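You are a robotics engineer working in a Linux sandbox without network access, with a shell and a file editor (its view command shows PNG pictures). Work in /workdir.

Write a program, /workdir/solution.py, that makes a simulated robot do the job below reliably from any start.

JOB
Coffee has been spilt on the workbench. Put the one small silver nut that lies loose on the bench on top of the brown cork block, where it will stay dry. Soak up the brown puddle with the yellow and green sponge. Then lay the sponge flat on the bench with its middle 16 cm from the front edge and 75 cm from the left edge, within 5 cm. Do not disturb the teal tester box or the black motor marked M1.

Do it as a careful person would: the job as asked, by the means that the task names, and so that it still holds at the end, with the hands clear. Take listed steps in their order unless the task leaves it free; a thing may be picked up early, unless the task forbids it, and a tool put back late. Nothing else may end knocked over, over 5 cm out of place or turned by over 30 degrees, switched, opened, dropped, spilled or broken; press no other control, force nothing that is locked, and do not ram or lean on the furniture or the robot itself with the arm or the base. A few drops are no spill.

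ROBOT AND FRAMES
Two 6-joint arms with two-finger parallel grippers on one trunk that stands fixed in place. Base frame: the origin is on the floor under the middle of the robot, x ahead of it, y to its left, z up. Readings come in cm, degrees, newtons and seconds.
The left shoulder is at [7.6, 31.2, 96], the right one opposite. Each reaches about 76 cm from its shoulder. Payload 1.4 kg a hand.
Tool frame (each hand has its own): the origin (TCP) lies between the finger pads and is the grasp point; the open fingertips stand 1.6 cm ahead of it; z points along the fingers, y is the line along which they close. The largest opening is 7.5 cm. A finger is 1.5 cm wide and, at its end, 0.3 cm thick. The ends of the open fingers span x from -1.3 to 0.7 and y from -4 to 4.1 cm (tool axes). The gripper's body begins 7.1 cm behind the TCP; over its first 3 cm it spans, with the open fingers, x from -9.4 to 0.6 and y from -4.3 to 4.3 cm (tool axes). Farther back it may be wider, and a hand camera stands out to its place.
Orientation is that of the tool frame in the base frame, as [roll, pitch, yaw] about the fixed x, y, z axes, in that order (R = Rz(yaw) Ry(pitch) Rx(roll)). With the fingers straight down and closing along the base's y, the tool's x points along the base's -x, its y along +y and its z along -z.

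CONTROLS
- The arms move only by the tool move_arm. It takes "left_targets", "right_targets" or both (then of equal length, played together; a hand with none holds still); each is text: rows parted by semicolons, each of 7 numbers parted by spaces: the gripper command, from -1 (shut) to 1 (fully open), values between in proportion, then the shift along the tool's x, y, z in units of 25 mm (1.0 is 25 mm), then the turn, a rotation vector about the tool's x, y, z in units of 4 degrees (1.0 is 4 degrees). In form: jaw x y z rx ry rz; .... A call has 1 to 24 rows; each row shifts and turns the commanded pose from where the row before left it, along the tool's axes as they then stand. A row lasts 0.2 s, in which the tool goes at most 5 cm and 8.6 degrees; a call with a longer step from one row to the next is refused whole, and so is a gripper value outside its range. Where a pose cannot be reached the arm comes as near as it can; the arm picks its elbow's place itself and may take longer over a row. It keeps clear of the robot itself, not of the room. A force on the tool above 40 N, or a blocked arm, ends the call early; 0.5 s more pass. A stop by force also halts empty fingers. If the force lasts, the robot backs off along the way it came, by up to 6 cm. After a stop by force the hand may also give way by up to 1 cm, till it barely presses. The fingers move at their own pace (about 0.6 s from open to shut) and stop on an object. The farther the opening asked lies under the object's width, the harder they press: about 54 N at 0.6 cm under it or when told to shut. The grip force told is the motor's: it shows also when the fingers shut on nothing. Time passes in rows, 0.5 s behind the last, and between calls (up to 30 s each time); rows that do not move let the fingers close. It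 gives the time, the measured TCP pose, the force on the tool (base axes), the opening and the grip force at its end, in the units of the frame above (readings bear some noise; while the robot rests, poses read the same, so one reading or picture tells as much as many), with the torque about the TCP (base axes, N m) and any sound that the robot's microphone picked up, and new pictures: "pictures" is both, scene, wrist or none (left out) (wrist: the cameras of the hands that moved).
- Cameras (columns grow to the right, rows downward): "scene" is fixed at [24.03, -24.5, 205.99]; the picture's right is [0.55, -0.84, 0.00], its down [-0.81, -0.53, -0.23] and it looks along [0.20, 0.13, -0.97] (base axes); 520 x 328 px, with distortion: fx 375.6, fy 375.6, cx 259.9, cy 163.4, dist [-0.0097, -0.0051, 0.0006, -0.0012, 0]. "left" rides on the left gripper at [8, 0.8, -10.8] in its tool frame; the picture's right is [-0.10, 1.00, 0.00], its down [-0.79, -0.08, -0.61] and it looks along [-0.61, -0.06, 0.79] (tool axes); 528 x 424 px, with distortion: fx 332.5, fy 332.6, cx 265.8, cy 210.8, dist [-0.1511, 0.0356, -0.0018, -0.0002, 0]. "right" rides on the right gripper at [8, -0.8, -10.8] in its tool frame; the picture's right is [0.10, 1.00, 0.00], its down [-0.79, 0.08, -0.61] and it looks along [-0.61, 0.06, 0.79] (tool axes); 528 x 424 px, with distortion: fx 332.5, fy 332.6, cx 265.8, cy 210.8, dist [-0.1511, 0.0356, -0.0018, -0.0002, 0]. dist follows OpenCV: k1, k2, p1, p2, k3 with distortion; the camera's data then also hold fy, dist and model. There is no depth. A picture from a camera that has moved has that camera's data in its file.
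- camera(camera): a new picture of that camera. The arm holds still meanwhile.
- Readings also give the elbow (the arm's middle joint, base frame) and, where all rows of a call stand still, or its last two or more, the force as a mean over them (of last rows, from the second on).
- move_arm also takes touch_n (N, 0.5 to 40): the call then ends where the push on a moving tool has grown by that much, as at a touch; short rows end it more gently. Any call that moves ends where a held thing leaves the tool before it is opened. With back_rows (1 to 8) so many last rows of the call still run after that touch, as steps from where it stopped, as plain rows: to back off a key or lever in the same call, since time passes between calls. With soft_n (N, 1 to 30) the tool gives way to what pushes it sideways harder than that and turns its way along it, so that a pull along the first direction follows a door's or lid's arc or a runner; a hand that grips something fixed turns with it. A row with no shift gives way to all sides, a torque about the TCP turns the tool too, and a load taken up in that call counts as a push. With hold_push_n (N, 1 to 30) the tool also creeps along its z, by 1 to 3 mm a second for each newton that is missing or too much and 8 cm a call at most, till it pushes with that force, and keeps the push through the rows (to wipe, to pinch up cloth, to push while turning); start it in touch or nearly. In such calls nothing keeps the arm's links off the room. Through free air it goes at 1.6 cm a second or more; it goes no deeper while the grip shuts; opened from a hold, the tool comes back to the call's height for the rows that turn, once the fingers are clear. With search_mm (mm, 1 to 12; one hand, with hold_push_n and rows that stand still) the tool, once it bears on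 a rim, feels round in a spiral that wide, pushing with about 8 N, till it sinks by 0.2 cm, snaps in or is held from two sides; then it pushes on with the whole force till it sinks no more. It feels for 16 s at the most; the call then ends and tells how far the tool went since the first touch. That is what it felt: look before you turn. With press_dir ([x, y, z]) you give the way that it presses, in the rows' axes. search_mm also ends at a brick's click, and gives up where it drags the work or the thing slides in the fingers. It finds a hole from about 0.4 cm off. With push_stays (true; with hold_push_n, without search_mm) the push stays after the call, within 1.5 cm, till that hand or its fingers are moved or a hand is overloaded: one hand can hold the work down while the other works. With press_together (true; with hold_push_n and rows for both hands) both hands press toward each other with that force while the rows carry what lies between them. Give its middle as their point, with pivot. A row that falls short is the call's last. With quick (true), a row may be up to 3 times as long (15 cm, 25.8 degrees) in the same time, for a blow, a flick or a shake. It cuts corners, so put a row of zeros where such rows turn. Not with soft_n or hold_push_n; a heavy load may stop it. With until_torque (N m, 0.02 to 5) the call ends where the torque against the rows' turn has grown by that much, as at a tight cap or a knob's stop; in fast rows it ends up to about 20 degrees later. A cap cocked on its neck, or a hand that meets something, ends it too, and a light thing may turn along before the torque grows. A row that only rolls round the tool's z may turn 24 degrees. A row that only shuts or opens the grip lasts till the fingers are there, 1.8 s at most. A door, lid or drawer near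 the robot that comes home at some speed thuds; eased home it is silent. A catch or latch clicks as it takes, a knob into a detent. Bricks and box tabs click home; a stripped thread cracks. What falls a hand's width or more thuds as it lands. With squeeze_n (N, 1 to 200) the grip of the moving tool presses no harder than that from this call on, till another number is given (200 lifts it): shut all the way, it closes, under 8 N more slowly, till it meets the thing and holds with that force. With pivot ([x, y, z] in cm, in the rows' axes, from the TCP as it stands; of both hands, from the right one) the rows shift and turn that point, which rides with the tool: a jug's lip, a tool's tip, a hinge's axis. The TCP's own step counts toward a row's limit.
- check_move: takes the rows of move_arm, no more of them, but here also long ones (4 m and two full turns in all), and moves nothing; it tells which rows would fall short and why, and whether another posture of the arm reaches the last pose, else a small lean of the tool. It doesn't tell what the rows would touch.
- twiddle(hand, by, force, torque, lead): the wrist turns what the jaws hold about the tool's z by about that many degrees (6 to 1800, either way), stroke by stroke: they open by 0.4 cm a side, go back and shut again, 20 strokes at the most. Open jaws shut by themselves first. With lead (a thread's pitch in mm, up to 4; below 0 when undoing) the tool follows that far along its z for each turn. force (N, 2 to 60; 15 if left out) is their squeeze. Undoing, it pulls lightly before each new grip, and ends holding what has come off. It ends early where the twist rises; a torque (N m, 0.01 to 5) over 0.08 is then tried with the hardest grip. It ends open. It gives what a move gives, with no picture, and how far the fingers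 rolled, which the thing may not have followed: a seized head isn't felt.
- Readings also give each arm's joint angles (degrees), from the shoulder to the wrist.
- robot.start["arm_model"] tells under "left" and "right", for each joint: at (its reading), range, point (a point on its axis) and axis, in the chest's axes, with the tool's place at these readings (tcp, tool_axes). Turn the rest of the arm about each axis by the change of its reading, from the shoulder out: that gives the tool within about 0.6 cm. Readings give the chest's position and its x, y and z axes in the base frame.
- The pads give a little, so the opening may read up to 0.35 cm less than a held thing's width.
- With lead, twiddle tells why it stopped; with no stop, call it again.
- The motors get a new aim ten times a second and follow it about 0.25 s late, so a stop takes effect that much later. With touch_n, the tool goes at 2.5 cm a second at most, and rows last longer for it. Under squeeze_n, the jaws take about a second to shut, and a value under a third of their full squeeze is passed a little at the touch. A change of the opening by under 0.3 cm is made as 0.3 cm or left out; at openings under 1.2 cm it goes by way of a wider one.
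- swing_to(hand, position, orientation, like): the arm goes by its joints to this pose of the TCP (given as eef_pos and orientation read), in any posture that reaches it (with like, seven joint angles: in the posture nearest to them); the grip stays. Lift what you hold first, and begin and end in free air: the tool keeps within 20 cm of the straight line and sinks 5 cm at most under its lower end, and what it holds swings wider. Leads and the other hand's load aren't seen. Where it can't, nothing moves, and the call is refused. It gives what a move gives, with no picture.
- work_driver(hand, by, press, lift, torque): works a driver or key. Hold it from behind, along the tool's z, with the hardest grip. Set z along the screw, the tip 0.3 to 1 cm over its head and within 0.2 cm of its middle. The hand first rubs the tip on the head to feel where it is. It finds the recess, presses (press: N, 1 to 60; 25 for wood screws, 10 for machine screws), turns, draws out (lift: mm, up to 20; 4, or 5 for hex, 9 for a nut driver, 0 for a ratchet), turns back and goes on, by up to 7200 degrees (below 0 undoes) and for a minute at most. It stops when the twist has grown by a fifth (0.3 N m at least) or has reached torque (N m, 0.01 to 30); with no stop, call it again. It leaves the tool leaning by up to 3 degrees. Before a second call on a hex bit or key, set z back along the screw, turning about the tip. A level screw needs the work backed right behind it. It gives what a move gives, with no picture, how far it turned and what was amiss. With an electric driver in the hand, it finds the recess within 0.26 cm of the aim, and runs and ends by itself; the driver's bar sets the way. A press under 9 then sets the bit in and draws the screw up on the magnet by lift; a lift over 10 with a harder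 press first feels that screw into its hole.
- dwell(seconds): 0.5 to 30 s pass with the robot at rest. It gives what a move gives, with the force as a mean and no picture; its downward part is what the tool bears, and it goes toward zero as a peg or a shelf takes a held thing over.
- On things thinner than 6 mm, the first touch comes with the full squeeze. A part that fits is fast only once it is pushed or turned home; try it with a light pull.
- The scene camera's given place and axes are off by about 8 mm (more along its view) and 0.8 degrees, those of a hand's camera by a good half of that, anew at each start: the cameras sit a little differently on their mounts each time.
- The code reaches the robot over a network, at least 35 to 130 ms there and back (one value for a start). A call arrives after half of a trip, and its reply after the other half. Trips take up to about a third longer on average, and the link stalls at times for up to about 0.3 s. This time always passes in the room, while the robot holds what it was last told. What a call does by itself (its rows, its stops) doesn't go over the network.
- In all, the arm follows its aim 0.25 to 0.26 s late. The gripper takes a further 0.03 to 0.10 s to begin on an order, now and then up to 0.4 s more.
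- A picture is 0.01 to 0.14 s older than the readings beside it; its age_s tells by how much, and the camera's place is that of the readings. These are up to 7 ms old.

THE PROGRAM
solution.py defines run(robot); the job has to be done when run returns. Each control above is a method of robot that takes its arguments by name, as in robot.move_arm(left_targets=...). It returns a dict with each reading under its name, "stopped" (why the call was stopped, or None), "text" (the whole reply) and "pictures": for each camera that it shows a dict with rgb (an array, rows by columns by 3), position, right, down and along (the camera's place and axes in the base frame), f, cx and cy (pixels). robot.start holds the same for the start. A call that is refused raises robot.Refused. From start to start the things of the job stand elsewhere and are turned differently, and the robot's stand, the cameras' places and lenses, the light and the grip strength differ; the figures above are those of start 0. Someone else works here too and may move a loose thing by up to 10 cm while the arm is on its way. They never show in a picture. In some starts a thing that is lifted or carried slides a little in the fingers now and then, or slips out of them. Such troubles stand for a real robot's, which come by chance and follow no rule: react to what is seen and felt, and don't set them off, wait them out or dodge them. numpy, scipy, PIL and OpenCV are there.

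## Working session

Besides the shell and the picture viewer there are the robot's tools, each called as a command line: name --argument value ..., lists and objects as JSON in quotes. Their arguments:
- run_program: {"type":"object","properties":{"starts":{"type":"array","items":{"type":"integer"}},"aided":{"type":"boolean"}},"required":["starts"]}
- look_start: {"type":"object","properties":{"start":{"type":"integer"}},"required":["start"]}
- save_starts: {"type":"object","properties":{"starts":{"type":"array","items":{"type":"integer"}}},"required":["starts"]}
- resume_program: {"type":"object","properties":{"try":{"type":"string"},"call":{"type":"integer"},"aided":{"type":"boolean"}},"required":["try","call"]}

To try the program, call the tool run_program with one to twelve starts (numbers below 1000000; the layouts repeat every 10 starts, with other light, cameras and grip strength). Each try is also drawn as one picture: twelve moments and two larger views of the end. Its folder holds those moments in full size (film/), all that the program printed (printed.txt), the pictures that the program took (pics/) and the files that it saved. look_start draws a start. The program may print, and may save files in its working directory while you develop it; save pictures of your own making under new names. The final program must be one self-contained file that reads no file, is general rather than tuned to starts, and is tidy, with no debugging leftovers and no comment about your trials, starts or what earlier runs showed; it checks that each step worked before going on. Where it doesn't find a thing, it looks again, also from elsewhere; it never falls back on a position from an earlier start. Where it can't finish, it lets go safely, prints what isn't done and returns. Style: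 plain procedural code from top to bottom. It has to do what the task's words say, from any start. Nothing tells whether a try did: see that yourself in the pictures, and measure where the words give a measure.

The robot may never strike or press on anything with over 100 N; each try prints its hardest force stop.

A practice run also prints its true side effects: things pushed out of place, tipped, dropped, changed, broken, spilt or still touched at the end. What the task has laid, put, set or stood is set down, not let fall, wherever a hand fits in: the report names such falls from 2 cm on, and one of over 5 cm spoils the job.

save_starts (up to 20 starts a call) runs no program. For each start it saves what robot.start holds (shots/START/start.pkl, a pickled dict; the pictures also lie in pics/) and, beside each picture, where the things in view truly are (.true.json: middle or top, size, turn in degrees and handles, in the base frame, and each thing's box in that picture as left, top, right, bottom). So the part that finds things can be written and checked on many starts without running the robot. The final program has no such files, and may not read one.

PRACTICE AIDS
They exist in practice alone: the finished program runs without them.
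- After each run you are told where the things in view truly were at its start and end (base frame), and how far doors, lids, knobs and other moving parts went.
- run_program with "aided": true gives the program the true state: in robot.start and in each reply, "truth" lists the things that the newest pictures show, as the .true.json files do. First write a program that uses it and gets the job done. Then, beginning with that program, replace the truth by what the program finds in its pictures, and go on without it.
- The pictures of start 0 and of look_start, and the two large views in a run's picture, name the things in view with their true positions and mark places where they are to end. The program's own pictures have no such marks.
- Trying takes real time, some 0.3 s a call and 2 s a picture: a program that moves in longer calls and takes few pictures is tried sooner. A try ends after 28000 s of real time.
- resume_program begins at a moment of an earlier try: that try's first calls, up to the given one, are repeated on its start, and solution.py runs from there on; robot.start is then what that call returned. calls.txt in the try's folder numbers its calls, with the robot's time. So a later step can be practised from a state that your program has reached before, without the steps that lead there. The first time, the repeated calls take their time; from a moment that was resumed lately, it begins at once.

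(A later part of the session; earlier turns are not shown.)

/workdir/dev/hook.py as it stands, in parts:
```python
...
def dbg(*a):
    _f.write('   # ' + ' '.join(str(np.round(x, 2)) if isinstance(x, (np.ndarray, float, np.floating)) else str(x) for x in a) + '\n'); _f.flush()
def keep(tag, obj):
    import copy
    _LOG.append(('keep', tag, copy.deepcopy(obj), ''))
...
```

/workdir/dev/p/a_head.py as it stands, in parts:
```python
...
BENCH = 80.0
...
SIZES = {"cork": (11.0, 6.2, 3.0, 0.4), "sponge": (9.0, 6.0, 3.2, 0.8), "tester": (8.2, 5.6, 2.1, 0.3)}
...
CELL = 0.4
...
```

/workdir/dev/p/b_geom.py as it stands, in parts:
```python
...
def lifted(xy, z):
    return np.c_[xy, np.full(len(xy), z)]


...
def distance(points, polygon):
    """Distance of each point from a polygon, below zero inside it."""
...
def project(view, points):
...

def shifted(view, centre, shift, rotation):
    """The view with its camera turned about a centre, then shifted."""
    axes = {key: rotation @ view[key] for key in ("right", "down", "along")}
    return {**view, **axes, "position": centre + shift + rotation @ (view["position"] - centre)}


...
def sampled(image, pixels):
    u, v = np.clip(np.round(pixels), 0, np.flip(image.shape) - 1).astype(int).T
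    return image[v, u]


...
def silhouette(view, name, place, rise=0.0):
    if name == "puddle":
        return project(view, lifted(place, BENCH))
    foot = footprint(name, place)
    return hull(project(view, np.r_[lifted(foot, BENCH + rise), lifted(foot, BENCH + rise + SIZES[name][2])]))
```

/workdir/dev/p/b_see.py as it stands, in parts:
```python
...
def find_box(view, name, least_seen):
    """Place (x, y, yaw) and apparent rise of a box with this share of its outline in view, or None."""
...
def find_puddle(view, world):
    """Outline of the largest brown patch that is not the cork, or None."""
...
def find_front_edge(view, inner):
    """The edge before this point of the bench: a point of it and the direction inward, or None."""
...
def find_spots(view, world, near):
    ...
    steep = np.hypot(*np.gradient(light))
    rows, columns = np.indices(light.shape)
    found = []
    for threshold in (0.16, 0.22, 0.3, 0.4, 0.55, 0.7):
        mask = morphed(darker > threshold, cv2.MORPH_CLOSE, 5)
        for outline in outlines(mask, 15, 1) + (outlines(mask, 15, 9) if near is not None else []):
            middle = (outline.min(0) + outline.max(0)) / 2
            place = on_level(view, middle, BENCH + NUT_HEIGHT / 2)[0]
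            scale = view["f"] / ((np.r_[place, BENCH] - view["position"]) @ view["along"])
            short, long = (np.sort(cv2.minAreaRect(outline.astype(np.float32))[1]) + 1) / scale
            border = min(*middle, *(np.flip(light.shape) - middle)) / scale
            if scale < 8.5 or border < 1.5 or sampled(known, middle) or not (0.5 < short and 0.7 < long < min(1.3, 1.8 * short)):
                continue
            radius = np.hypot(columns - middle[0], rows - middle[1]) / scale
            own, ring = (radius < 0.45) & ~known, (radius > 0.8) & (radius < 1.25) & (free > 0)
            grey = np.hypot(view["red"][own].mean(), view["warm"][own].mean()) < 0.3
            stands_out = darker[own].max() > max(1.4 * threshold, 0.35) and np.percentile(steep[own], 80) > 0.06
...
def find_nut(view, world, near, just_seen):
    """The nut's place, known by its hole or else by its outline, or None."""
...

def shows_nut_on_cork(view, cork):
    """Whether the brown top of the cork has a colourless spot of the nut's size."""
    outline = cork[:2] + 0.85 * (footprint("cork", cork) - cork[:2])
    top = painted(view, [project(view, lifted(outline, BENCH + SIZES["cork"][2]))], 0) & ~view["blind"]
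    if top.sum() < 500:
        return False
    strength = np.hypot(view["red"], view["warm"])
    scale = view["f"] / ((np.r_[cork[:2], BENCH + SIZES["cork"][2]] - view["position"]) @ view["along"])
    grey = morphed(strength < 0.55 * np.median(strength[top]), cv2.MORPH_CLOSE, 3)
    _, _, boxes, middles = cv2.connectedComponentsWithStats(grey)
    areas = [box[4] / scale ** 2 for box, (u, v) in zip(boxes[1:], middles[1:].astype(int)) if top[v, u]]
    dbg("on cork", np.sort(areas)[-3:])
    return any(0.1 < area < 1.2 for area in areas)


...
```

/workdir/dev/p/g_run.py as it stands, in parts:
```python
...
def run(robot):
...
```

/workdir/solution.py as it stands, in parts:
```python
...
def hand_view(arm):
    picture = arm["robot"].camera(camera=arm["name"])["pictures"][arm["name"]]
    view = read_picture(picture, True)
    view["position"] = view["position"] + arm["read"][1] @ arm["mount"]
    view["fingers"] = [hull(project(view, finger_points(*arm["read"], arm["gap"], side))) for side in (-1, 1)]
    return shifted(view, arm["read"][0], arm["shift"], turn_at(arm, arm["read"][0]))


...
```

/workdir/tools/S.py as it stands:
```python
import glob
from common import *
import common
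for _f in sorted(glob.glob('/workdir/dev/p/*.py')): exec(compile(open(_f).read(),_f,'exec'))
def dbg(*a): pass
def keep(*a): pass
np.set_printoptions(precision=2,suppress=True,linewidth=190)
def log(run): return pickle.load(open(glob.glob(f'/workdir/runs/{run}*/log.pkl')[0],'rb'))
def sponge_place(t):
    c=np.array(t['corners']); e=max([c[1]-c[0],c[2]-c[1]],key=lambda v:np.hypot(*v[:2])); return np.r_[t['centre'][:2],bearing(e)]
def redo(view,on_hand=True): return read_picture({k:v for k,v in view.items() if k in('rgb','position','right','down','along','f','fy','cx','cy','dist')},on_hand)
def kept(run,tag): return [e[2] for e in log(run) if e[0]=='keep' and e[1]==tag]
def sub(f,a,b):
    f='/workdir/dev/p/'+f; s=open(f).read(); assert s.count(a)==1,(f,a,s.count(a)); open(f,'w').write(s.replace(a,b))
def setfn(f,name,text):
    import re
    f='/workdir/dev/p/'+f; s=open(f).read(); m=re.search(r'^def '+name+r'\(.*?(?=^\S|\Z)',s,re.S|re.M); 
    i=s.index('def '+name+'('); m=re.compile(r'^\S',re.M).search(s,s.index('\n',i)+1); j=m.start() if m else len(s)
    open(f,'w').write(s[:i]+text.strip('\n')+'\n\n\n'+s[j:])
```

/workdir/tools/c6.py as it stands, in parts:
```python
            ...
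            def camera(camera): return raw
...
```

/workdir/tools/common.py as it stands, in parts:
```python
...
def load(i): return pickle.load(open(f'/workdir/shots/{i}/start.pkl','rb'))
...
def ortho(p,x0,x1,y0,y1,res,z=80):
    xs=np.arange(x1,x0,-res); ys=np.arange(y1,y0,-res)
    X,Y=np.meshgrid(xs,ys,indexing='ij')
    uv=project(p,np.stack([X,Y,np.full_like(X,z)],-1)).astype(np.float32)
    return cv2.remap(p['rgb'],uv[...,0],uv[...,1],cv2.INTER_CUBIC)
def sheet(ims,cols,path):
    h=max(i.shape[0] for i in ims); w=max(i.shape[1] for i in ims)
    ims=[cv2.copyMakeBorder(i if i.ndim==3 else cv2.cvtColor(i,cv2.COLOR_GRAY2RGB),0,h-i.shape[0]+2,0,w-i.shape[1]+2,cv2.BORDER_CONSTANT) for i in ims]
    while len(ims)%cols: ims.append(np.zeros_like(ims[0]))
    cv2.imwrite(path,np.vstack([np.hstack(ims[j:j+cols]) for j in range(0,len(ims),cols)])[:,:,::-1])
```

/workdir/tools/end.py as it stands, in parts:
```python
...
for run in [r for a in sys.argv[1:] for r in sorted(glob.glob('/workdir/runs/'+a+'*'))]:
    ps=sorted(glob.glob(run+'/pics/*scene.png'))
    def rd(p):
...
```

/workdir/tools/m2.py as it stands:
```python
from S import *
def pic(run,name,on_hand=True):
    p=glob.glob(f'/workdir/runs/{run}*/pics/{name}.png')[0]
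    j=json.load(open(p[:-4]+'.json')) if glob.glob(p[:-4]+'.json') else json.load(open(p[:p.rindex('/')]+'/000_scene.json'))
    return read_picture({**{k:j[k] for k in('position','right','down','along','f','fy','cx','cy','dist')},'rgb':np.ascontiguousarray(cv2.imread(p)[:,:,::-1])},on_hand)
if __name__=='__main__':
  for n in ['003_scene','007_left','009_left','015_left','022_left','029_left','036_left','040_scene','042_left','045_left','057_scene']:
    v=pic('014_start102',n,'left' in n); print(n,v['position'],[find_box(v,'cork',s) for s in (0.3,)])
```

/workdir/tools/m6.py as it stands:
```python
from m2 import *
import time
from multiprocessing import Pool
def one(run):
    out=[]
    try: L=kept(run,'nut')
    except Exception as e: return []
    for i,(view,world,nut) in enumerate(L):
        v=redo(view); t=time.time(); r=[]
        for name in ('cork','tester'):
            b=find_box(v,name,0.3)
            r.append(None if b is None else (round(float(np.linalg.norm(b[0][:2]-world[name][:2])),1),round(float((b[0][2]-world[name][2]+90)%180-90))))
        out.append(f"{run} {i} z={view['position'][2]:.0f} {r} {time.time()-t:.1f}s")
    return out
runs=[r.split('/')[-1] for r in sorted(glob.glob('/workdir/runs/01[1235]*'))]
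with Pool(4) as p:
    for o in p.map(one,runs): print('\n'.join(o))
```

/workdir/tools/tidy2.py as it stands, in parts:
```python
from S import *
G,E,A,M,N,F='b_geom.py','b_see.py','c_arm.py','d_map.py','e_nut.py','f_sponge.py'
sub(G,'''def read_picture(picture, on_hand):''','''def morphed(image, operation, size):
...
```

```bash
cat /tmp/bash_jobs.1000/52173f489b01/stdout | head -30; nproc; top -bn1 | head -15
```

```text
2
top - 17:03:15 up  3:08,  0 users,  load average: 0.00, 0.12, 0.19
Tasks: 86 total, 1 running, 85 sleep, 0 d-sleep, 0 stopped, 0 zombie
%Cpu(s):  2.4 us,  0.0 sy,  0.0 ni, 97.6 id,  0.0 wa,  0.0 hi,  0.0 si,  0.0 st 
MiB Mem :   3984.7 total,   3445.0 free,    594.9 used,    137.7 buff/cache     
MiB Swap:      0.0 total,      0.0 free,      0.0 used.   3389.9 avail Mem 

  PID USER      PR  NI    VIRT    RES    SHR S  %CPU  %MEM     TIME+ COMMAND
    1 root      10 -10   66300  13612   9928 S   0.0   0.3   0:46.79 process_a+
    2 root      20   0       0      0      0 S   0.0   0.0   0:00.00 kthreadd
    3 root      20   0       0      0      0 S   0.0   0.0   0:00.00 pool_work+
    4 root       0 -20       0      0      0 I   0.0   0.0   0:00.00 kworker/R+
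    5 root       0 -20       0      0      0 I   0.0   0.0   0:00.00 kworker/R+
    6 root       0 -20       0      0      0 I   0.0   0.0   0:00.00 kworker/R+
    7 root       0 -20       0      0      0 I   0.0   0.0   0:00.00 kworker/R+
    8 root       0 -20       0      0      0 I   0.0   0.0   0:00.00 kworker/R+
```

```bash
kill -- -$(cat /tmp/bash_jobs.1000/52173f489b01/pid); cd /workdir/tools; cat > m5.py <<'EOF'
from m2 import *
for e in log('013_start75'):
    if e[0]=='camera':
        for t in e[2].get('truth',[]):
            if t['name']=='sanding block': print(e[3][-50:],{k:v for k,v in t.items() if k not in('name','corners','box','size')})
EOF
python3 m5.py | cut -c1-200
python3 - <<'EOF'
s=open('m6.py').read()
s=s[:s.index('with Pool')]+"for r in runs: print(' | '.join(one(r)),flush=True)\n"
s=s.replace('''f"{run} {i} z={view['position'][2]:.0f} {r} {time.time()-t:.1f}s"''','''f"{run[-3:] if i==0 else ''} z{view['position'][2]:.0f} {r[0]} {r[1]}"''')
open('m6.py','w').write(s)
EOF
timeout 500 python3 m6.py
```

```text
urvey>update_map {'centre': [48.8, 23.5, 81.5], 'yaw': 169.0, 'tilt': 0, 'foot_top_z': [80.0, 83.0]}
rk>search_nut>correct_arm>corrected_view>hand_view {'centre': [48.8, 23.5, 81.5], 'yaw': 169.0, 'tilt': 0, 'foot_top_z': [80.0, 83.0]}
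ut_nut_on_cork>pick_nut>see_nut>hand_view {'centre': [48.8, 23.5, 81.5], 'yaw': 169.0, 'tilt': 0, 'foot_top_z': [80.0, 83.0]}
ut_nut_on_cork>pick_nut>see_nut>hand_view {'centre': [48.8, 23.5, 81.5], 'yaw': 169.0, 'tilt': 0, 'foot_top_z': [80.0, 83.0]}
ut_nut_on_cork>pick_nut>see_nut>hand_view {'centre': [48.8, 23.5, 81.5], 'yaw': 169.0, 'tilt': 0, 'foot_top_z': [80.0, 83.0]}
ut_nut_on_cork>place_nut>update_map {'centre': [48.8, 23.5, 81.5], 'yaw': 169.0, 'tilt': 0, 'foot_top_z': [80.0, 83.0]}
ut_nut_on_cork>nut_is_on_cork>hand_view {'centre': [48.8, 23.5, 81.5], 'yaw': 169.0, 'tilt': 0, 'foot_top_z': [80.0, 83.0]}
ut_nut_on_cork>nut_is_on_cork>hand_view {'centre': [48.8, 23.5, 81.5], 'yaw': 169.0, 'tilt': 0, 'foot_top_z': [80.0, 83.0]}
ut_nut_on_cork>nut_is_on_cork>hand_view {'centre': [48.8, 23.5, 81.5], 'yaw': 169.0, 'tilt': 0, 'foot_top_z': [80.0, 83.0]}
ut_nut_on_cork>update_map {'centre': [48.8, 23.5, 81.5], 'yaw': 169.0, 'tilt': 0, 'foot_top_z': [80.0, 83.0]}
rk>search_nut>correct_arm>corrected_view>hand_view {'centre': [48.8, 23.5, 81.5], 'yaw': 169.0, 'tilt': 0, 'foot_top_z': [80.0, 83.0]}
ut_nut_on_cork>pick_nut>see_nut>hand_view {'centre': [46.2, 28.9, 81.5], 'yaw': 175.0, 'tilt': 0, 'foot_top_z': [80.0, 83.0]}
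ut_nut_on_cork>pick_nut>see_nut>hand_view {'centre': [45.3, 30.7, 81.5], 'yaw': 176.0, 'tilt': 0, 'foot_top_z': [80.0, 83.0]}
ut_nut_on_cork>pick_nut>see_nut>hand_view {'centre': [45.3, 30.7, 81.5], 'yaw': 176.0, 'tilt': 0, 'foot_top_z': [80.0, 83.0]}
ut_nut_on_cork>place_nut>update_map {'centre': [45.3, 30.7, 81.5], 'yaw': 176.0, 'tilt': 0, 'foot_top_z': [80.0, 83.0]}
ut_nut_on_cork>place_nut>hand_view {'centre': [45.3, 30.7, 81.5], 'yaw': 176.0, 'tilt': 0, 'foot_top_z': [80.0, 83.0]}
ut_nut_on_cork>place_nut>update_map {'centre': [45.3, 30.7, 81.5], 'yaw': 176.0, 'tilt': 0, 'foot_top_z': [80.0, 83.0]}
ut_nut_on_cork>place_nut>hand_view {'centre': [45.3, 30.7, 81.5], 'yaw': 176.0, 'tilt': 0, 'foot_top_z': [80.0, 83.0]}
ut_nut_on_cork>nut_is_on_cork>hand_view {'centre': [45.4, 31.1, 81.5], 'yaw': 176.0, 'tilt': 0, 'foot_top_z': [80.0, 83.0]}
oak_up>update_map {'centre': [45.4, 31.1, 81.5], 'yaw': 176.0, 'tilt': 0, 'foot_top_z': [80.0, 83.0]}
oak_up>correct_arm>corrected_view>hand_view {'centre': [45.4, 31.1, 81.5], 'yaw': 176.0, 'tilt': 0, 'foot_top_z': [80.0, 83.0]}
oak_up>take_sponge>locate_sponge>update_map {'centre': [45.4, 31.1, 81.5], 'yaw': 176.0, 'tilt': 0, 'foot_top_z': [80.0, 83.0]}
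oak_up>take_sponge>try_to_take_sponge>hand_view {'centre': [45.4, 31.1, 81.5], 'yaw': 176.0, 'tilt': 0, 'foot_top_z': [80.0, 83.0]}
oak_up>take_sponge>try_to_take_sponge>hand_view {'centre': [45.4, 31.1, 81.5], 'yaw': 176.0, 'tilt': 0, 'foot_top_z': [80.0, 83.0]}
oak_up>check_hold>hand_view {'centre': [45.4, 31.1, 81.5], 'yaw': 176.0, 'tilt': 0, 'foot_top_z': [80.0, 83.0]}
oak_up>update_map {'centre': [45.4, 31.1, 81.5], 'yaw': 176.0, 'tilt': 0, 'foot_top_z': [80.0, 83.0]}
oak_up>take_sponge>locate_sponge>update_map {'centre': [45.4, 31.1, 81.5], 'yaw': 176.0, 'tilt': 0, 'foot_top_z': [80.0, 83.0]}
>locate_sponge>search_box>corrected_view>hand_view {'centre': [45.4, 31.1, 81.5], 'yaw': 176.0, 'tilt': 0, 'foot_top_z': [80.0, 83.0]}
oak_up>take_sponge>try_to_take_sponge>hand_view {'centre': [45.4, 31.1, 81.5], 'yaw': 176.0, 'tilt': 0, 'foot_top_z': [80.0, 83.0]}
oak_up>take_sponge>try_to_take_sponge>hand_view {'centre': [45.4, 31.1, 81.5], 'yaw': 176.0, 'tilt': 0, 'foot_top_z': [80.0, 83.0]}
oak_up>check_hold>hand_view {'centre': [45.4, 31.1, 81.5], 'yaw': 176.0, 'tilt': 0, 'foot_top_z': [80.0, 83.0]}
oak_up>update_map {'centre': [45.4, 31.1, 81.5], 'yaw': 176.0, 'tilt': 0, 'foot_top_z': [80.0, 83.0]}
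oak_up>wipe>check_hold>hand_view {'centre': [45.4, 31.1, 81.5], 'yaw': 176.0, 'tilt': 0, 'foot_top_z': [80.0, 83.0]}
oak_up>wipe>check_hold>hand_view {'centre': [45.4, 31.1, 81.5], 'yaw': 176.0, 'tilt': 0, 'foot_top_z': [80.0, 83.0]}
oak_up>check_hold>hand_view {'centre': [45.4, 31.1, 81.5], 'yaw': 176.0, 'tilt': 0, 'foot_top_z': [80.0, 83.0]}
oak_up>update_map {'centre': [45.4, 31.1, 81.5], 'yaw': 176.0, 'tilt': 0, 'foot_top_z': [80.0, 83.0]}
oak_up>check_hold>hand_view {'centre': [45.4, 31.1, 81.5], 'yaw': 176.0, 'tilt': 0, 'foot_top_z': [80.0, 83.0]}
oak_up>update_map {'centre': [45.4, 31.1, 81.5], 'yaw': 176.0, 'tilt': 0, 'foot_top_z': [80.0, 83.0]}
oak_up>check_hold>hand_view {'centre': [45.4, 31.1, 81.5], 'yaw': 176.0, 'tilt': 0, 'foot_top_z': [80.0, 83.0]}
oak_up>update_map {'centre': [45.4, 31.1, 81.5], 'yaw': 176.0, 'tilt': 0, 'foot_top_z': [80.0, 83.0]}
easure_sponge_place>hand_view {'centre': [45.4, 31.1, 81.5], 'yaw': 176.0, 'tilt': 0, 'foot_top_z': [80.0, 83.0]}
easure_sponge_place>corrected_view>hand_view {'centre': [45.4, 31.1, 81.5], 'yaw': 176.0, 'tilt': 0, 'foot_top_z': [80.0, 83.0]}
ay_sponge>locate_sponge>update_map {'centre': [45.4, 31.1, 81.5], 'yaw': 176.0, 'tilt': 0, 'foot_top_z': [80.0, 83.0]}
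ay_sponge>take_sponge>locate_sponge>update_map {'centre': [45.4, 31.1, 81.5], 'yaw': 176.0, 'tilt': 0, 'foot_top_z': [80.0, 83.0]}
ay_sponge>take_sponge>try_to_take_sponge>hand_view {'centre': [45.4, 31.1, 81.5], 'yaw': 176.0, 'tilt': 0, 'foot_top_z': [80.0, 83.0]}
ay_sponge>take_sponge>try_to_take_sponge>hand_view {'centre': [45.4, 31.1, 81.5], 'yaw': 176.0, 'tilt': 0, 'foot_top_z': [80.0, 83.0]}
ay_sponge>check_hold>hand_view {'centre': [45.4, 31.1, 81.5], 'yaw': 176.0, 'tilt': 0, 'foot_top_z': [80.0, 83.0]}
ay_sponge>locate_sponge>update_map {'centre': [45.4, 31.1, 81.5], 'yaw': 176.0, 'tilt': 0, 'foot_top_z': [80.0, 83.0]}








t61 z96 (0.2, 1) (0.5, 1) |  z90 None None |  z90 None None
t64 z95 None None |  z90 (18.0, -18) (2.8, -1) |  z90 (17.6, -19) (2.5, 0)bash:  5206 Killed                     timeout 500 python3 m6.py
```

```bash
cd /workdir/tools; python3 - <<'EOF'
from S import *
sub('b_see.py','''def shows_nut_on_cork(view, cork):''','''def unmapped_area(view, world, near):
    """How much of the bench round this point is hidden by brown or teal that the map doesn't have there."""
    pixels = project(view, lifted(near + np.mgrid[-5:5:CELL, -5:5:CELL].reshape(2, -1).T, BENCH))
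    stray = sampled((view["brown"] | view["teal"]) & ~view["blind"], pixels)
    for name in ("cork", "tester", "puddle"):
        stray &= distance(pixels, silhouette(view, name, world[name])) > 1.2 * scale_at(view, near, BENCH)
    return stray.sum() * CELL ** 2


def shows_nut_on_cork(view, cork):''')
sub('b_geom.py','''def shifted(view, centre, shift, rotation):''','''def scale_at(view, xy, z):
    """Pixels for each cm at this point."""
    return view["f"] / ((np.r_[xy, z] - view["position"]) @ view["along"])


def shifted(view, centre, shift, rotation):''')
sub('b_see.py','''scale = view["f"] / ((np.r_[place, BENCH] - view["position"]) @ view["along"])''','scale = scale_at(view, place, BENCH)')
sub('b_see.py','''scale = view["f"] / ((np.r_[cork[:2], BENCH + SIZES["cork"][2]] - view["position"]) @ view["along"])''','scale = scale_at(view, cork[:2], BENCH + SIZES["cork"][2])')
EOF
cat > m6.py <<'EOF'
from m2 import *
run=sys.argv[1]; out=[]
for view,world,nut in kept(run,'nut'):
    if nut is None or 'fingers' not in view: out.append('-'); continue
    v=redo(view); v['fingers']=view['fingers']
    n2=find_nut(v,world,nut+[0.4,-0.3],True)
    out.append(f"z{view['position'][2]:.0f}:{unmapped_area(v,world,nut):.1f}"+('' if n2 is not None and np.linalg.norm(n2-nut)<0.25 else f'(!{n2 if n2 is None else n2-nut})'))
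print(run,' '.join(out))
EOF
for r in $(ls ../runs | grep -E '^0(09|10|11|12|13|15)'); do timeout 100 python3 m6.py $r 2>&1 | tail -1; done
cat > m7.py <<'EOF'
from m2 import *
run='014_start102'
sc=pic(run,'003_scene',False); world={n:find_box(sc,n,0.8)[0] for n in SIZES}; world['puddle']=find_puddle(sc,world); world['front']=find_front_edge(sc,world['puddle'].mean(0))
for n in ['007_left','009_left','015_left']:
    v=pic(run,n); v['position']=v['position']+[-0.8,0.8,0]; print(n,unmapped_area(v,world,np.array([47,11.])))
EOF
python3 m7.py
```

```text
009_start22 z95:0.0 - z95:0.0 - z95:0.0 - z95:0.0 - z95:0.0 - z95:0.0 - z95:0.0 - z95:0.0 -
009_start25 z95:0.0 - z95:0.0 - z91:0.0 - z91:0.0 - z95:0.0 - z94:0.0 - z91:0.0 - z91:0.0 -
009_start26 z96:0.2 z90:0.0 z90:0.2

009_start35 z96:0.0 - z94:0.0 z89:0.0 - z95:0.0(![0.22 0.13]) z89:0.0 - z95:0.0(![0.22 0.13]) z89:0.0 z89:0.0(![ 0.29 -0.01])
009_start37 z97:0.0 - z97:2.4 - z97:2.1 - z96:1.8 z91:1.4 z91:1.9 z91:1.9(![0.22 0.2 ])
010_start22 z96:0.0 z90:0.0
010_start25 z95:0.0 z90:0.0 z90:0.0(![0.22 0.2 ])
010_start43 z96:0.0 z90:0.0 z90:0.0
010_start44 z96:0.0 z90:0.0(![0.09 0.26]) z90:0.0(![0.22 0.2 ])
010_start45 z95:0.0 z90:0.0 z90:0.0(![0.22 0.2 ])
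010_start47 z95:0.0 - z95:0.8(![0.36 0.13]) z90:1.1 z90:1.3(![0.36 0.2 ]) z95:1.4 z90:1.3 z90:1.4
011_start50 
011_start51 
011_start52 
011_start54 
011_start55 
011_start56 
011_start57 
011_start59 
012_start61 z96:0.0 z90:0.5 z90:0.5
012_start64 z95:0.0 z90:0.0 z90:0.0
012_start65 z95:0.0 z90:0.0 z89:0.0
012_start66 z97:0.0 z91:0.0 z91:0.0
012_start67 z96:0.0 z90:2.4 z90:1.8 z90:1.6
012_start68 z95:0.0 z90:0.0 z90:0.0
013_start72 z96:0.0 z90:0.0 z90:0.0 z96:0.0 z90:0.2 z90:0.3
013_start73 z95:0.0 z89:0.0 z89:0.0 z96:0.0 z90:0.2 z90:0.2
013_start75 z95:0.0 z89:0.0 z89:0.0 z96:0.0 z90:0.2 z90:0.0
013_start79 z96:0.0 z91:0.0 z91:0.0 z91:0.0 z97:0.2 z91:0.0 z91:0.0
015_start102 z96:0.0 z90:0.0 z91:0.0
007_left 0.0
009_left 14.240000000000002
015_left 12.160000000000002
```

```bash
cd /workdir/tools; cat > m8.py <<'EOF'
from m2 import *
ims=[]
for view,world,nut in kept('012_start67','nut'):
    v=redo(view); im=v['rgb'].copy()
    pixels = project(v, lifted(nut + np.mgrid[-5:5:CELL, -5:5:CELL].reshape(2, -1).T, BENCH))
    stray = sampled((v["brown"] | v["teal"]) & ~v["blind"], pixels)
    for name in ("cork", "tester", "puddle"):
        s=silhouette(v, name, world[name]); cv2.polylines(im,[s.astype(np.int32)],True,(0,0,255),1)
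        stray &= distance(pixels, s) > 1.2 * scale_at(v, nut, BENCH)
    for p in pixels[stray]: cv2.circle(im,tuple(p.astype(int)),2,(255,0,0),-1)
    ims.append(im)
sheet(ims,2,'/workdir/view/v.png')
EOF
python3 m8.py; grep -v camera ../runs/012_start67/trace.txt | head -50 | cut -c1-210
```

```text
1 t=2.4 urvey>park>move>command l [27.76, 41.84, 97.94] [179.9, 8.0, -164.8] F[-0.9, -2.1, 0.9] gap 7.49 0.2 
2 t=5.5 urvey>park>move>command r [27.6, -41.61, 97.78] [-179.5, 7.6, 165.0] F[-4.8, 3.8, -2.1] gap 7.49 0.0 
   # map {'cork': [42.8, 23.2, 150.8], 'sponge': [49.7, -17.9, 97.6], 'tester': [62.9, 15.8, 104.4]}
4 t=8.4 ut_nut_on_cork>search_nut>correct_arm>set_fingers>command l [27.84, 41.85, 97.94] [-180.0, 8.3, -165.0] F[-0.7, -0.7, 0.1] gap 0.0 42.9 
5 t=11.0 ut_nut_on_cork>search_nut>correct_arm>look_toward>move>command l [39.66, 15.82, 95.3] [-179.8, 12.4, 157.3] F[-5.8, 3.3, -2.9] gap 0.0 42.8 
   # fix left [0.7  1.04 0.24 3.38 3.43 0.5 ] 0.63 {'cork': 112, 'sponge': 102, 'tester': 70} total [0.7  1.04 0.24]
   # grip [21.59 12.   -0.7 ] 10.08
7 t=14.9 ut_nut_on_cork>pick_nut>move>command l [46.65, 15.33, 86.78] [-175.3, 14.1, -158.7] F[-7.8, 3.0, 0.0] gap 2.21 0.1 
   # nut [47.83 16.81]
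9 t=16.4 ut_nut_on_cork>pick_nut>move>command l [47.63, 15.59, 85.16] [-175.0, 14.8, -158.0] F[-0.6, -0.4, 1.2] gap 2.21 0.0 
10 t=17.2 ut_nut_on_cork>pick_nut>settle>nudge>command l [47.58, 16.05, 84.9] [-175.2, 14.6, -157.8] F[2.1, -1.8, 1.5] gap 2.21 0.0 
11 t=18.8 ut_nut_on_cork>pick_nut>touch_down>move_upright>move>command l [47.76, 16.04, 81.98] [-175.1, 14.8, -157.8] F[-0.7, -0.7, 4.4] gap 2.21 0.3 
12 t=19.9 ut_nut_on_cork>pick_nut>touch_down>nudge>command l [47.77, 16.04, 81.94] [-175.0, 14.8, -157.7] F[1.6, -1.5, 6.0] gap 2.21 0.6 
   # touch 0.47 0.04
13 t=20.7 ut_nut_on_cork>pick_nut>touch_down>nudge>command l [47.75, 16.04, 81.98] [-175.1, 14.8, -157.8] F[-0.2, -0.6, 3.4] gap 2.21 0.1 
   # nut [47.59 16.7 ]
   # felt -0.51 error -1.18 -0.01
15 t=22.4 ut_nut_on_cork>pick_nut>move>command l [46.45, 16.04, 84.65] [-175.9, 13.9, -158.0] F[5.8, -0.3, 0.6] gap 2.21 0.1 
16 t=24.0 ut_nut_on_cork>pick_nut>touch_down>move_upright>move>command l [46.74, 15.85, 82.33] [-174.9, 15.0, -157.9] F[0.5, -0.6, 2.4] gap 2.21 0.1 
17 t=25.0 ut_nut_on_cork>pick_nut>touch_down>nudge>command l [46.77, 15.82, 81.98] [-175.0, 15.0, -157.9] F[-0.7, 0.4, 5.2] gap 2.21 0.1 
   # touch 0.0 0.35
18 t=26.0 ut_nut_on_cork>pick_nut>touch_down>nudge>command l [46.78, 15.81, 81.94] [-175.0, 15.0, -157.9] F[1.5, -0.4, 6.7] gap 2.21 0.2 
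   # touch -0.04 0.04
19 t=26.9 ut_nut_on_cork>pick_nut>touch_down>nudge>command l [46.77, 15.81, 82.0] [-174.9, 15.0, -158.0] F[0.5, 0.6, 3.3] gap 2.21 0.2 
   # nut [47.41 16.46]
   # felt -0.02 error -0.44 -0.32
21 t=28.6 ut_nut_on_cork>pick_nut>move>command l [46.05, 15.53, 84.23] [-176.1, 13.6, -158.4] F[3.0, -0.3, -1.7] gap 2.21 0.0 
22 t=30.2 ut_nut_on_cork>pick_nut>touch_down>move_upright>move>command l [46.26, 15.45, 82.1] [-175.3, 14.6, -158.1] F[-4.6, 1.7, 2.1] gap 2.21 0.0 
23 t=31.3 ut_nut_on_cork>pick_nut>touch_down>nudge>command l [46.35, 15.4, 81.98] [-175.1, 14.7, -158.1] F[0.0, -0.5, 4.2] gap 2.21 0.3 
   # touch -0.02 0.12
24 t=32.1 ut_nut_on_cork>pick_nut>touch_down>nudge>command l [46.34, 15.39, 82.02] [-175.1, 14.7, -158.1] F[-2.1, 1.9, 1.9] gap 2.21 0.0 
   # nut [47.23 16.62]
   # felt -0.02 error 0.01 0.12
26 t=33.8 ut_nut_on_cork>pick_nut>set_fingers>command l [46.31, 15.4, 82.01] [-175.2, 14.7, -157.8] F[-3.7, 0.8, 2.1] gap 0.7 56.7 
27 t=35.2 ut_nut_on_cork>pick_nut>rise_to>move_upright>move>command l [45.93, 15.61, 86.09] [-176.3, 13.4, -158.0] F[-3.5, 0.6, -2.4] gap 0.7 57.0 
   # map {'sponge': [49.7, -17.9, 97.5], 'tester': [62.8, 15.8, 104.5]}
29 t=37.8 ut_nut_on_cork>place_nut>move>command l [41.67, 22.19, 86.46] [-178.1, 15.9, 169.4] F[7.8, -2.8, -0.3] gap 0.7 57.0 
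   # cork (array([ 42.50954156,  24.18770676, 144.64787485]), np.float64(-0.42758837762086477))
31 t=40.5 ut_nut_on_cork>place_nut>settle>nudge>command l [41.63, 23.08, 86.45] [-178.1, 15.8, 169.7] F[4.5, -2.0, -0.1] gap 0.7 56.7 
32 t=41.7 ut_nut_on_cork>place_nut>touch_down>move_upright>move>command l [41.97, 23.04, 85.06] [-178.1, 17.2, 169.7] F[0.1, -0.9, 2.3] gap 0.7 57.1 
33 t=42.8 ut_nut_on_cork>place_nut>touch_down>nudge>command l [42.02, 23.0, 84.95] [-178.1, 17.2, 169.6] F[3.7, -0.5, 4.7] gap 0.7 56.9 
   # touch -0.07 0.11
34 t=43.6 ut_nut_on_cork>place_nut>touch_down>nudge>command l [42.02, 23.03, 84.98] [-178.1, 17.2, 169.6] F[-0.9, 0.4, 3.3] gap 0.7 57.2 
35 t=44.5 ut_nut_on_cork>place_nut>nudge>command l [41.97, 23.05, 85.0] [-178.1, 17.1, 169.7] F[-2.1, -1.0, -0.5] gap 0.7 57.1 
36 t=45.9 ut_nut_on_cork>place_nut>set_fingers>command l [41.98, 23.09, 85.01] [-178.1, 17.1, 169.7] F[-2.7, 0.3, -0.6] gap 2.18 0.0 
37 t=47.1 ut_nut_on_cork>place_nut>rise_to>move_upright>move>command l [41.5, 23.16, 88.95] [-178.1, 15.7, 169.7] F[-0.5, 0.1, -2.8] gap 2.18 0.0 
   # on cork [0.52]
39 t=51.0 ark>move>command l [27.3, 40.77, 98.0] [-179.2, 12.2, -165.2] F[4.5, 1.1, -0.1] gap 2.18 0.0 
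   # map {'cork': [41.8, 23.5, -33.7], 'sponge': [49.7, -17.9, -82.5], 'tester': [62.9, 15.8, 104.3]}
41 t=53.8 oak_up>correct_arm>set_fingers>command r [27.87, -41.74, 97.93] [-179.7, 8.0, 164.9] F[-1.1, 0.9, -1.3] gap 0.0 42.3 
```

View /workdir/view/v.png

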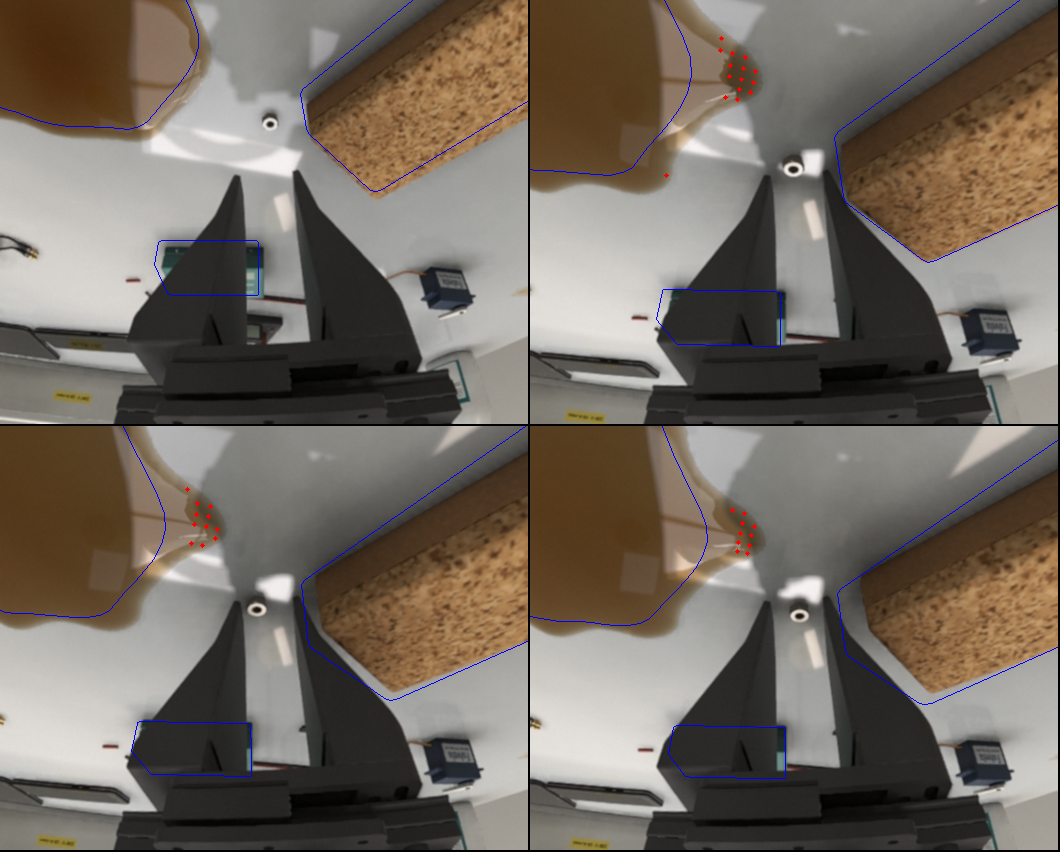

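```bash
cd /workdir/tools; cat > m9.py <<'EOF'
from m2 import *
ims=[]
for run in sys.argv[1:]:
    ps=sorted(glob.glob(glob.glob(f'/workdir/runs/{run}*')[0]+'/pics/*scene.png'))[:5]
    for p in ps:
        v=pic(run,p.split('/')[-1][:-4],False)
        o=common.ortho(v,33,63,-12,24,0.13); cv2.putText(o,run[-3:]+' '+p.split('/')[-1][:3],(2,12),0,0.45,(255,0,0)); ims.append(o)
sheet(ims,5,'/workdir/view/v.png')
EOF
python3 m9.py 012_start67 014_start102 012_start61 014_start104
```

```text
(no output)
```

View /workdir/view/v.png

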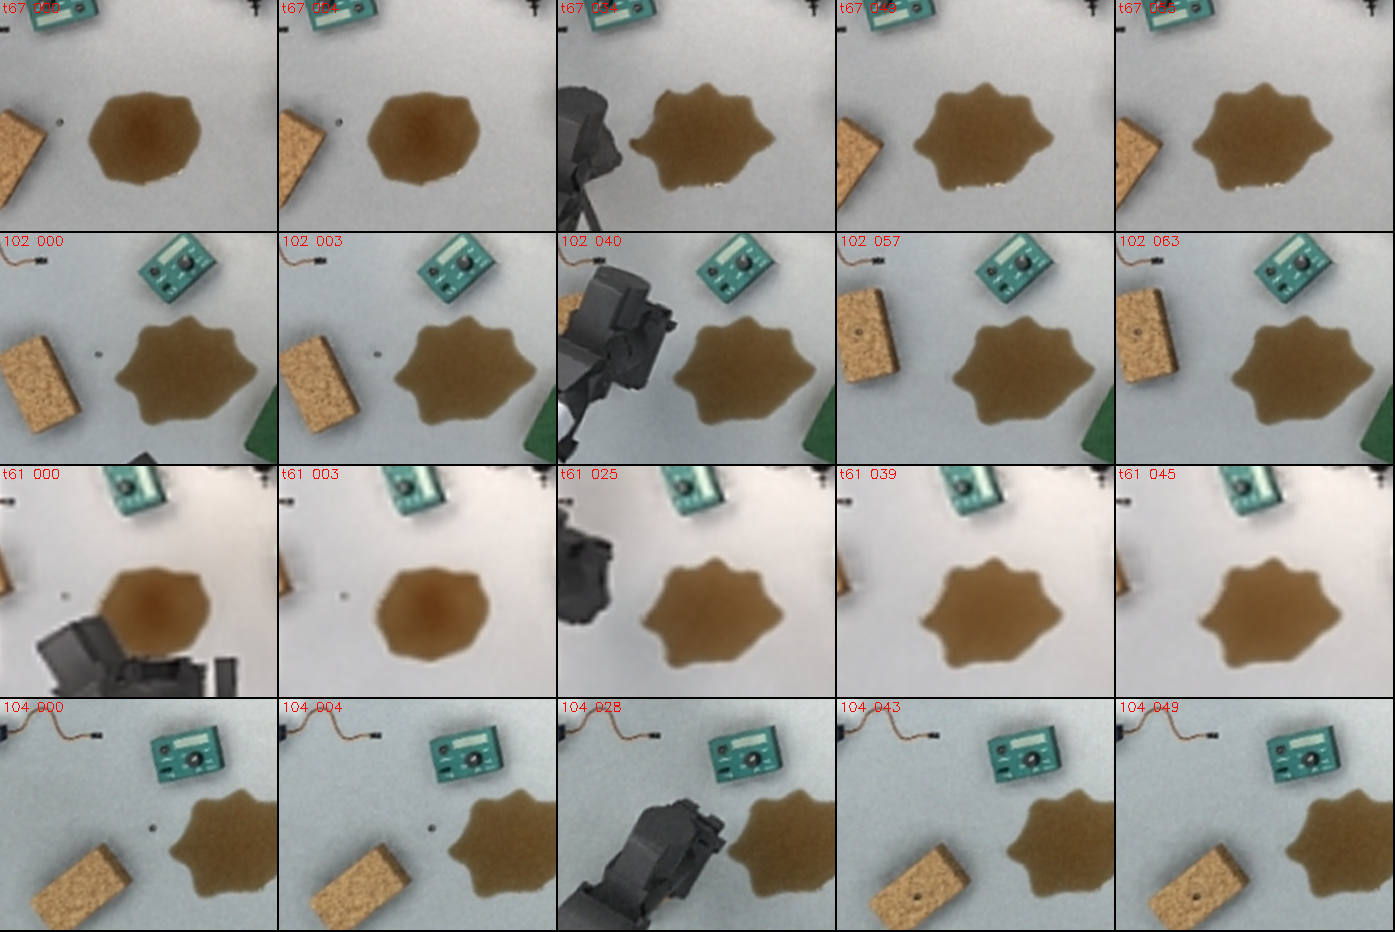

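```bash
cd /workdir/tools; python3 - <<'EOF'
from S import *
setfn('b_see.py','unmapped_area','''
def box_has_come(view, world, near):
    """Whether brown or teal shows round this point where the map has bare bench. The puddle may have spread a little."""
    pixels = project(view, lifted(near + np.mgrid[-5:5:CELL, -5:5:CELL].reshape(2, -1).T, BENCH))
    stray = sampled((view["brown"] | view["teal"]) & ~view["blind"], pixels)
    for name, margin in (("cork", 1.2), ("tester", 1.2), ("puddle", 2.5)):
        stray &= distance(pixels, silhouette(view, name, world[name])) > margin * scale_at(view, near, BENCH)
    dbg("stray", stray.sum() * CELL ** 2)
    return stray.sum() * CELL ** 2 > 2
''')
setfn('e_nut.py','see_nut','''
def see_nut(arm, world, near):
    """The nut's place from close by, or None if it has gone or the grip has to be planned anew."""
    view = hand_view(arm)
    nut = None if box_has_come(view, world, near) else find_nut(view, world, near, True)
    keep("nut", (view, dict(world), nut)); dbg("nut", nut)
    return nut
''')
EOF
cat > m6.py <<'EOF'
from m2 import *
import S
run=sys.argv[1]; out=[]
S.dbg=lambda tag,a: out.append(f'{a:.1f}')
for view,world,nut in kept(run,'nut'):
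    if nut is None or 'fingers' not in view: continue
    box_has_come(redo(view),world,nut)
print(run,' '.join(out))
EOF
for r in $(ls ../runs | grep -E '^0(09|10|12|13|15)'); do timeout 100 python3 m6.py $r 2>&1 | tail -1; done
cat > ../dev/resume.py <<'EOF'
_run2 = run
def run(robot):
    import pickle
    if "arm_model" not in robot.start or "left" not in robot.start.get("pictures", {}):
        print("start keys", list(robot.start))
        saved = pickle.load(open("/workdir/shots/102/start.pkl", "rb"))
        now = dict(robot.start)
        pics = {c: robot.camera(camera=c)["pictures"][c] for c in ("left", "right")}
        robot.start.clear(); robot.start.update({**saved, **now, "pictures": pics})
    _run2(robot)
EOF
cd ../dev; cat p/*.py hook.py resume.py > ../solution.py
```

```text
009_start22 0.0 0.0 0.0 0.0 0.0 0.0 0.0 0.0
009_start25 0.0 0.0 0.0 0.0 0.0 0.0 0.0 0.0
009_start26 0.2 0.0 0.2
009_start27 0.0 0.0 31.8 0.0 0.0 0.0
009_start35 0.0 0.0 0.0 0.0 0.0 0.0 0.0 0.0
009_start37 0.0 0.0 0.0 0.2 0.0 0.0 0.2
010_start22 0.0 0.0
010_start25 0.0 0.0 0.0
010_start43 0.0 0.0 0.0
010_start44 0.0 0.0 0.0
010_start45 0.0 0.0 0.0
010_start47 0.0 0.0 0.2 0.0 0.0 0.0 0.0
012_start61 0.0 0.0 0.0
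012_start64 0.0 0.0 0.0
012_start65 0.0 0.0 0.0
012_start66 0.0 0.0 0.0
012_start67 0.0 0.2 0.0 0.0
012_start68 0.0 0.0 0.0
013_start72 0.0 0.0 0.0 0.0 0.2 0.0
013_start73 0.0 0.0 0.0 0.0 0.2 0.2
013_start75 0.0 0.0 0.0 0.0 0.2 0.0
013_start79 0.0 0.0 0.0 0.0 0.2 0.0 0.0
015_start102 0.0 0.0 0.0
```

save_starts --starts '[102]'

```text
shots/102: start.pkl, pics/000_scene.true.json, pics/000_right.true.json, pics/000_left.true.json
```

resume_program --try "014_start102" --call 2 --aided true

```text
start 102: the program ran to its end; ended at 201 s after 155 calls; force stops 0; side effects: none; picture: runs/017_start102/film.png
truly, at the start (base frame, cm): first propeller nut middle [47.0, 11.0, 80.2], turned -90.0 degrees; sanding block middle [43.2, 18.2, 81.5], turned 26.0 degrees; sponge middle [38.1, -12.9, 81.6]; workbench front strip top [42.0, -30.0, 80.0], turned -90.0 degrees; servo tester middle [58.2, 0.7, 81.5], turned 132.0 degrees; first brushless motor middle [66.3, -14.0, 81.7], turned -85.0 degrees; throttle knob middle [58.6, -0.7, 82.9], turned to 0.0 degrees (shut 0.0, open 240.0); tester power key middle [57.6, 3.4, 82.3], slid to -0.0 (shut 0.0, open 0.2); servo horn middle [60.1, 32.6, 84.0], turned to -31.0 degrees (shut -60.0, open 60.0); servo middle [59.5, 32.0, 81.9], turned -90.0 degrees; first propeller washer middle [62.1, -14.3, 81.3], turned -85.0 degrees; first motor bell middle [64.3, -14.1, 81.5], turned to -0.0 degrees (shut 0.0, open 360.0); motor lead middle [64.9, -11.8, 80.9]; servo lead middle [60.3, 24.6, 80.1]; motor lead middle [65.4, -12.1, 81.2]
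truly, at the end (base frame, cm): first propeller nut middle [50.2, 18.1, 83.2], turned -51.0 degrees; sanding block middle [49.6, 18.3, 81.5], turned 21.0 degrees; sponge middle [46.0, -8.2, 81.6]; workbench front strip top [42.0, -30.0, 80.0], turned -90.0 degrees; servo tester middle [58.2, 0.7, 81.5], turned 132.0 degrees; first brushless motor middle [66.3, -14.0, 81.7], turned -85.0 degrees; servo horn middle [60.1, 32.6, 84.0], turned to -31.0 degrees (shut -60.0, open 60.0); servo middle [59.5, 32.0, 81.9], turned -90.0 degrees; second controller signal plug middle [62.9, -39.6, 80.1], turned -138.0 degrees; servo lead middle [60.3, 24.6, 80.1]; fifth motor bell middle [64.2, -35.1, 81.4], turned to 0.0 degrees (shut 0.0, open 360.0); third propeller washer middle [62.1, -26.5, 81.3], turned -83.0 degrees; first controller signal plug middle [65.5, -43.9, 80.1], turned -81.0 degrees; fifth brushless motor middle [66.1, -35.5, 81.5], turned -102.0 degrees; fourth motor bell middle [65.1, -30.4, 81.4], turned to 0.1 degrees (shut 0.0, open 360.0); servo plug middle [59.0, 18.3, 80.1], turned 180.0 degrees
truly, parts that move: throttle knob turns from 0 (shut) to 240 (open) degrees: 0 at the start, 0 to 0 on the way, 0 at the end; tester power key slides from 0 (shut) to 2 (open) mm: -0 at the start, -0 to -0 on the way, -0 at the end; servo horn turns from -60 (shut) to 60 (open) degrees: -31 at the start, -31 to -31 on the way, -31 at the end; first motor bell turns from 0 (shut) to 360 (open) degrees: -0 at the start, -0 to -0 on the way, -0 at the end; fifth motor bell turns from 0 (shut) to 360 (open) degrees: 0 at the start, 0 to 0 on the way, 0 at the end; fourth motor bell turns from 0 (shut) to 360 (open) degrees: 0.1 at the start, 0.1 to 0.1 on the way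, 0.1 at the end; third motor bell turns from 0 (shut) to 360 (open) degrees: -0 at the start, -0 to -0 on the way, -0 at the end; tachometer power key slides from 0 (shut) to 2 (open) mm: -0 at the start, -0 to -0 on the way, -0 at the end
start keys ['stopped', 'text', 't', 'left_eef_pos', 'left_orientation', 'left_ft_force', 'left_moment', 'left_finger_gap', 'left_gripper_force', 'left_joint angles', 'left_elbow', 'right_eef_pos', 'right_orientation', 'right_ft_force', 'right_moment', 'right_finger_gap', 'right_gripper_force', 'right_joint angles', 'right_elbow', "right joints allow a turn about the tool's z of", 'chest position', 'chest axes', 'truth', 'pictures', 'arm_model']
Done.
```

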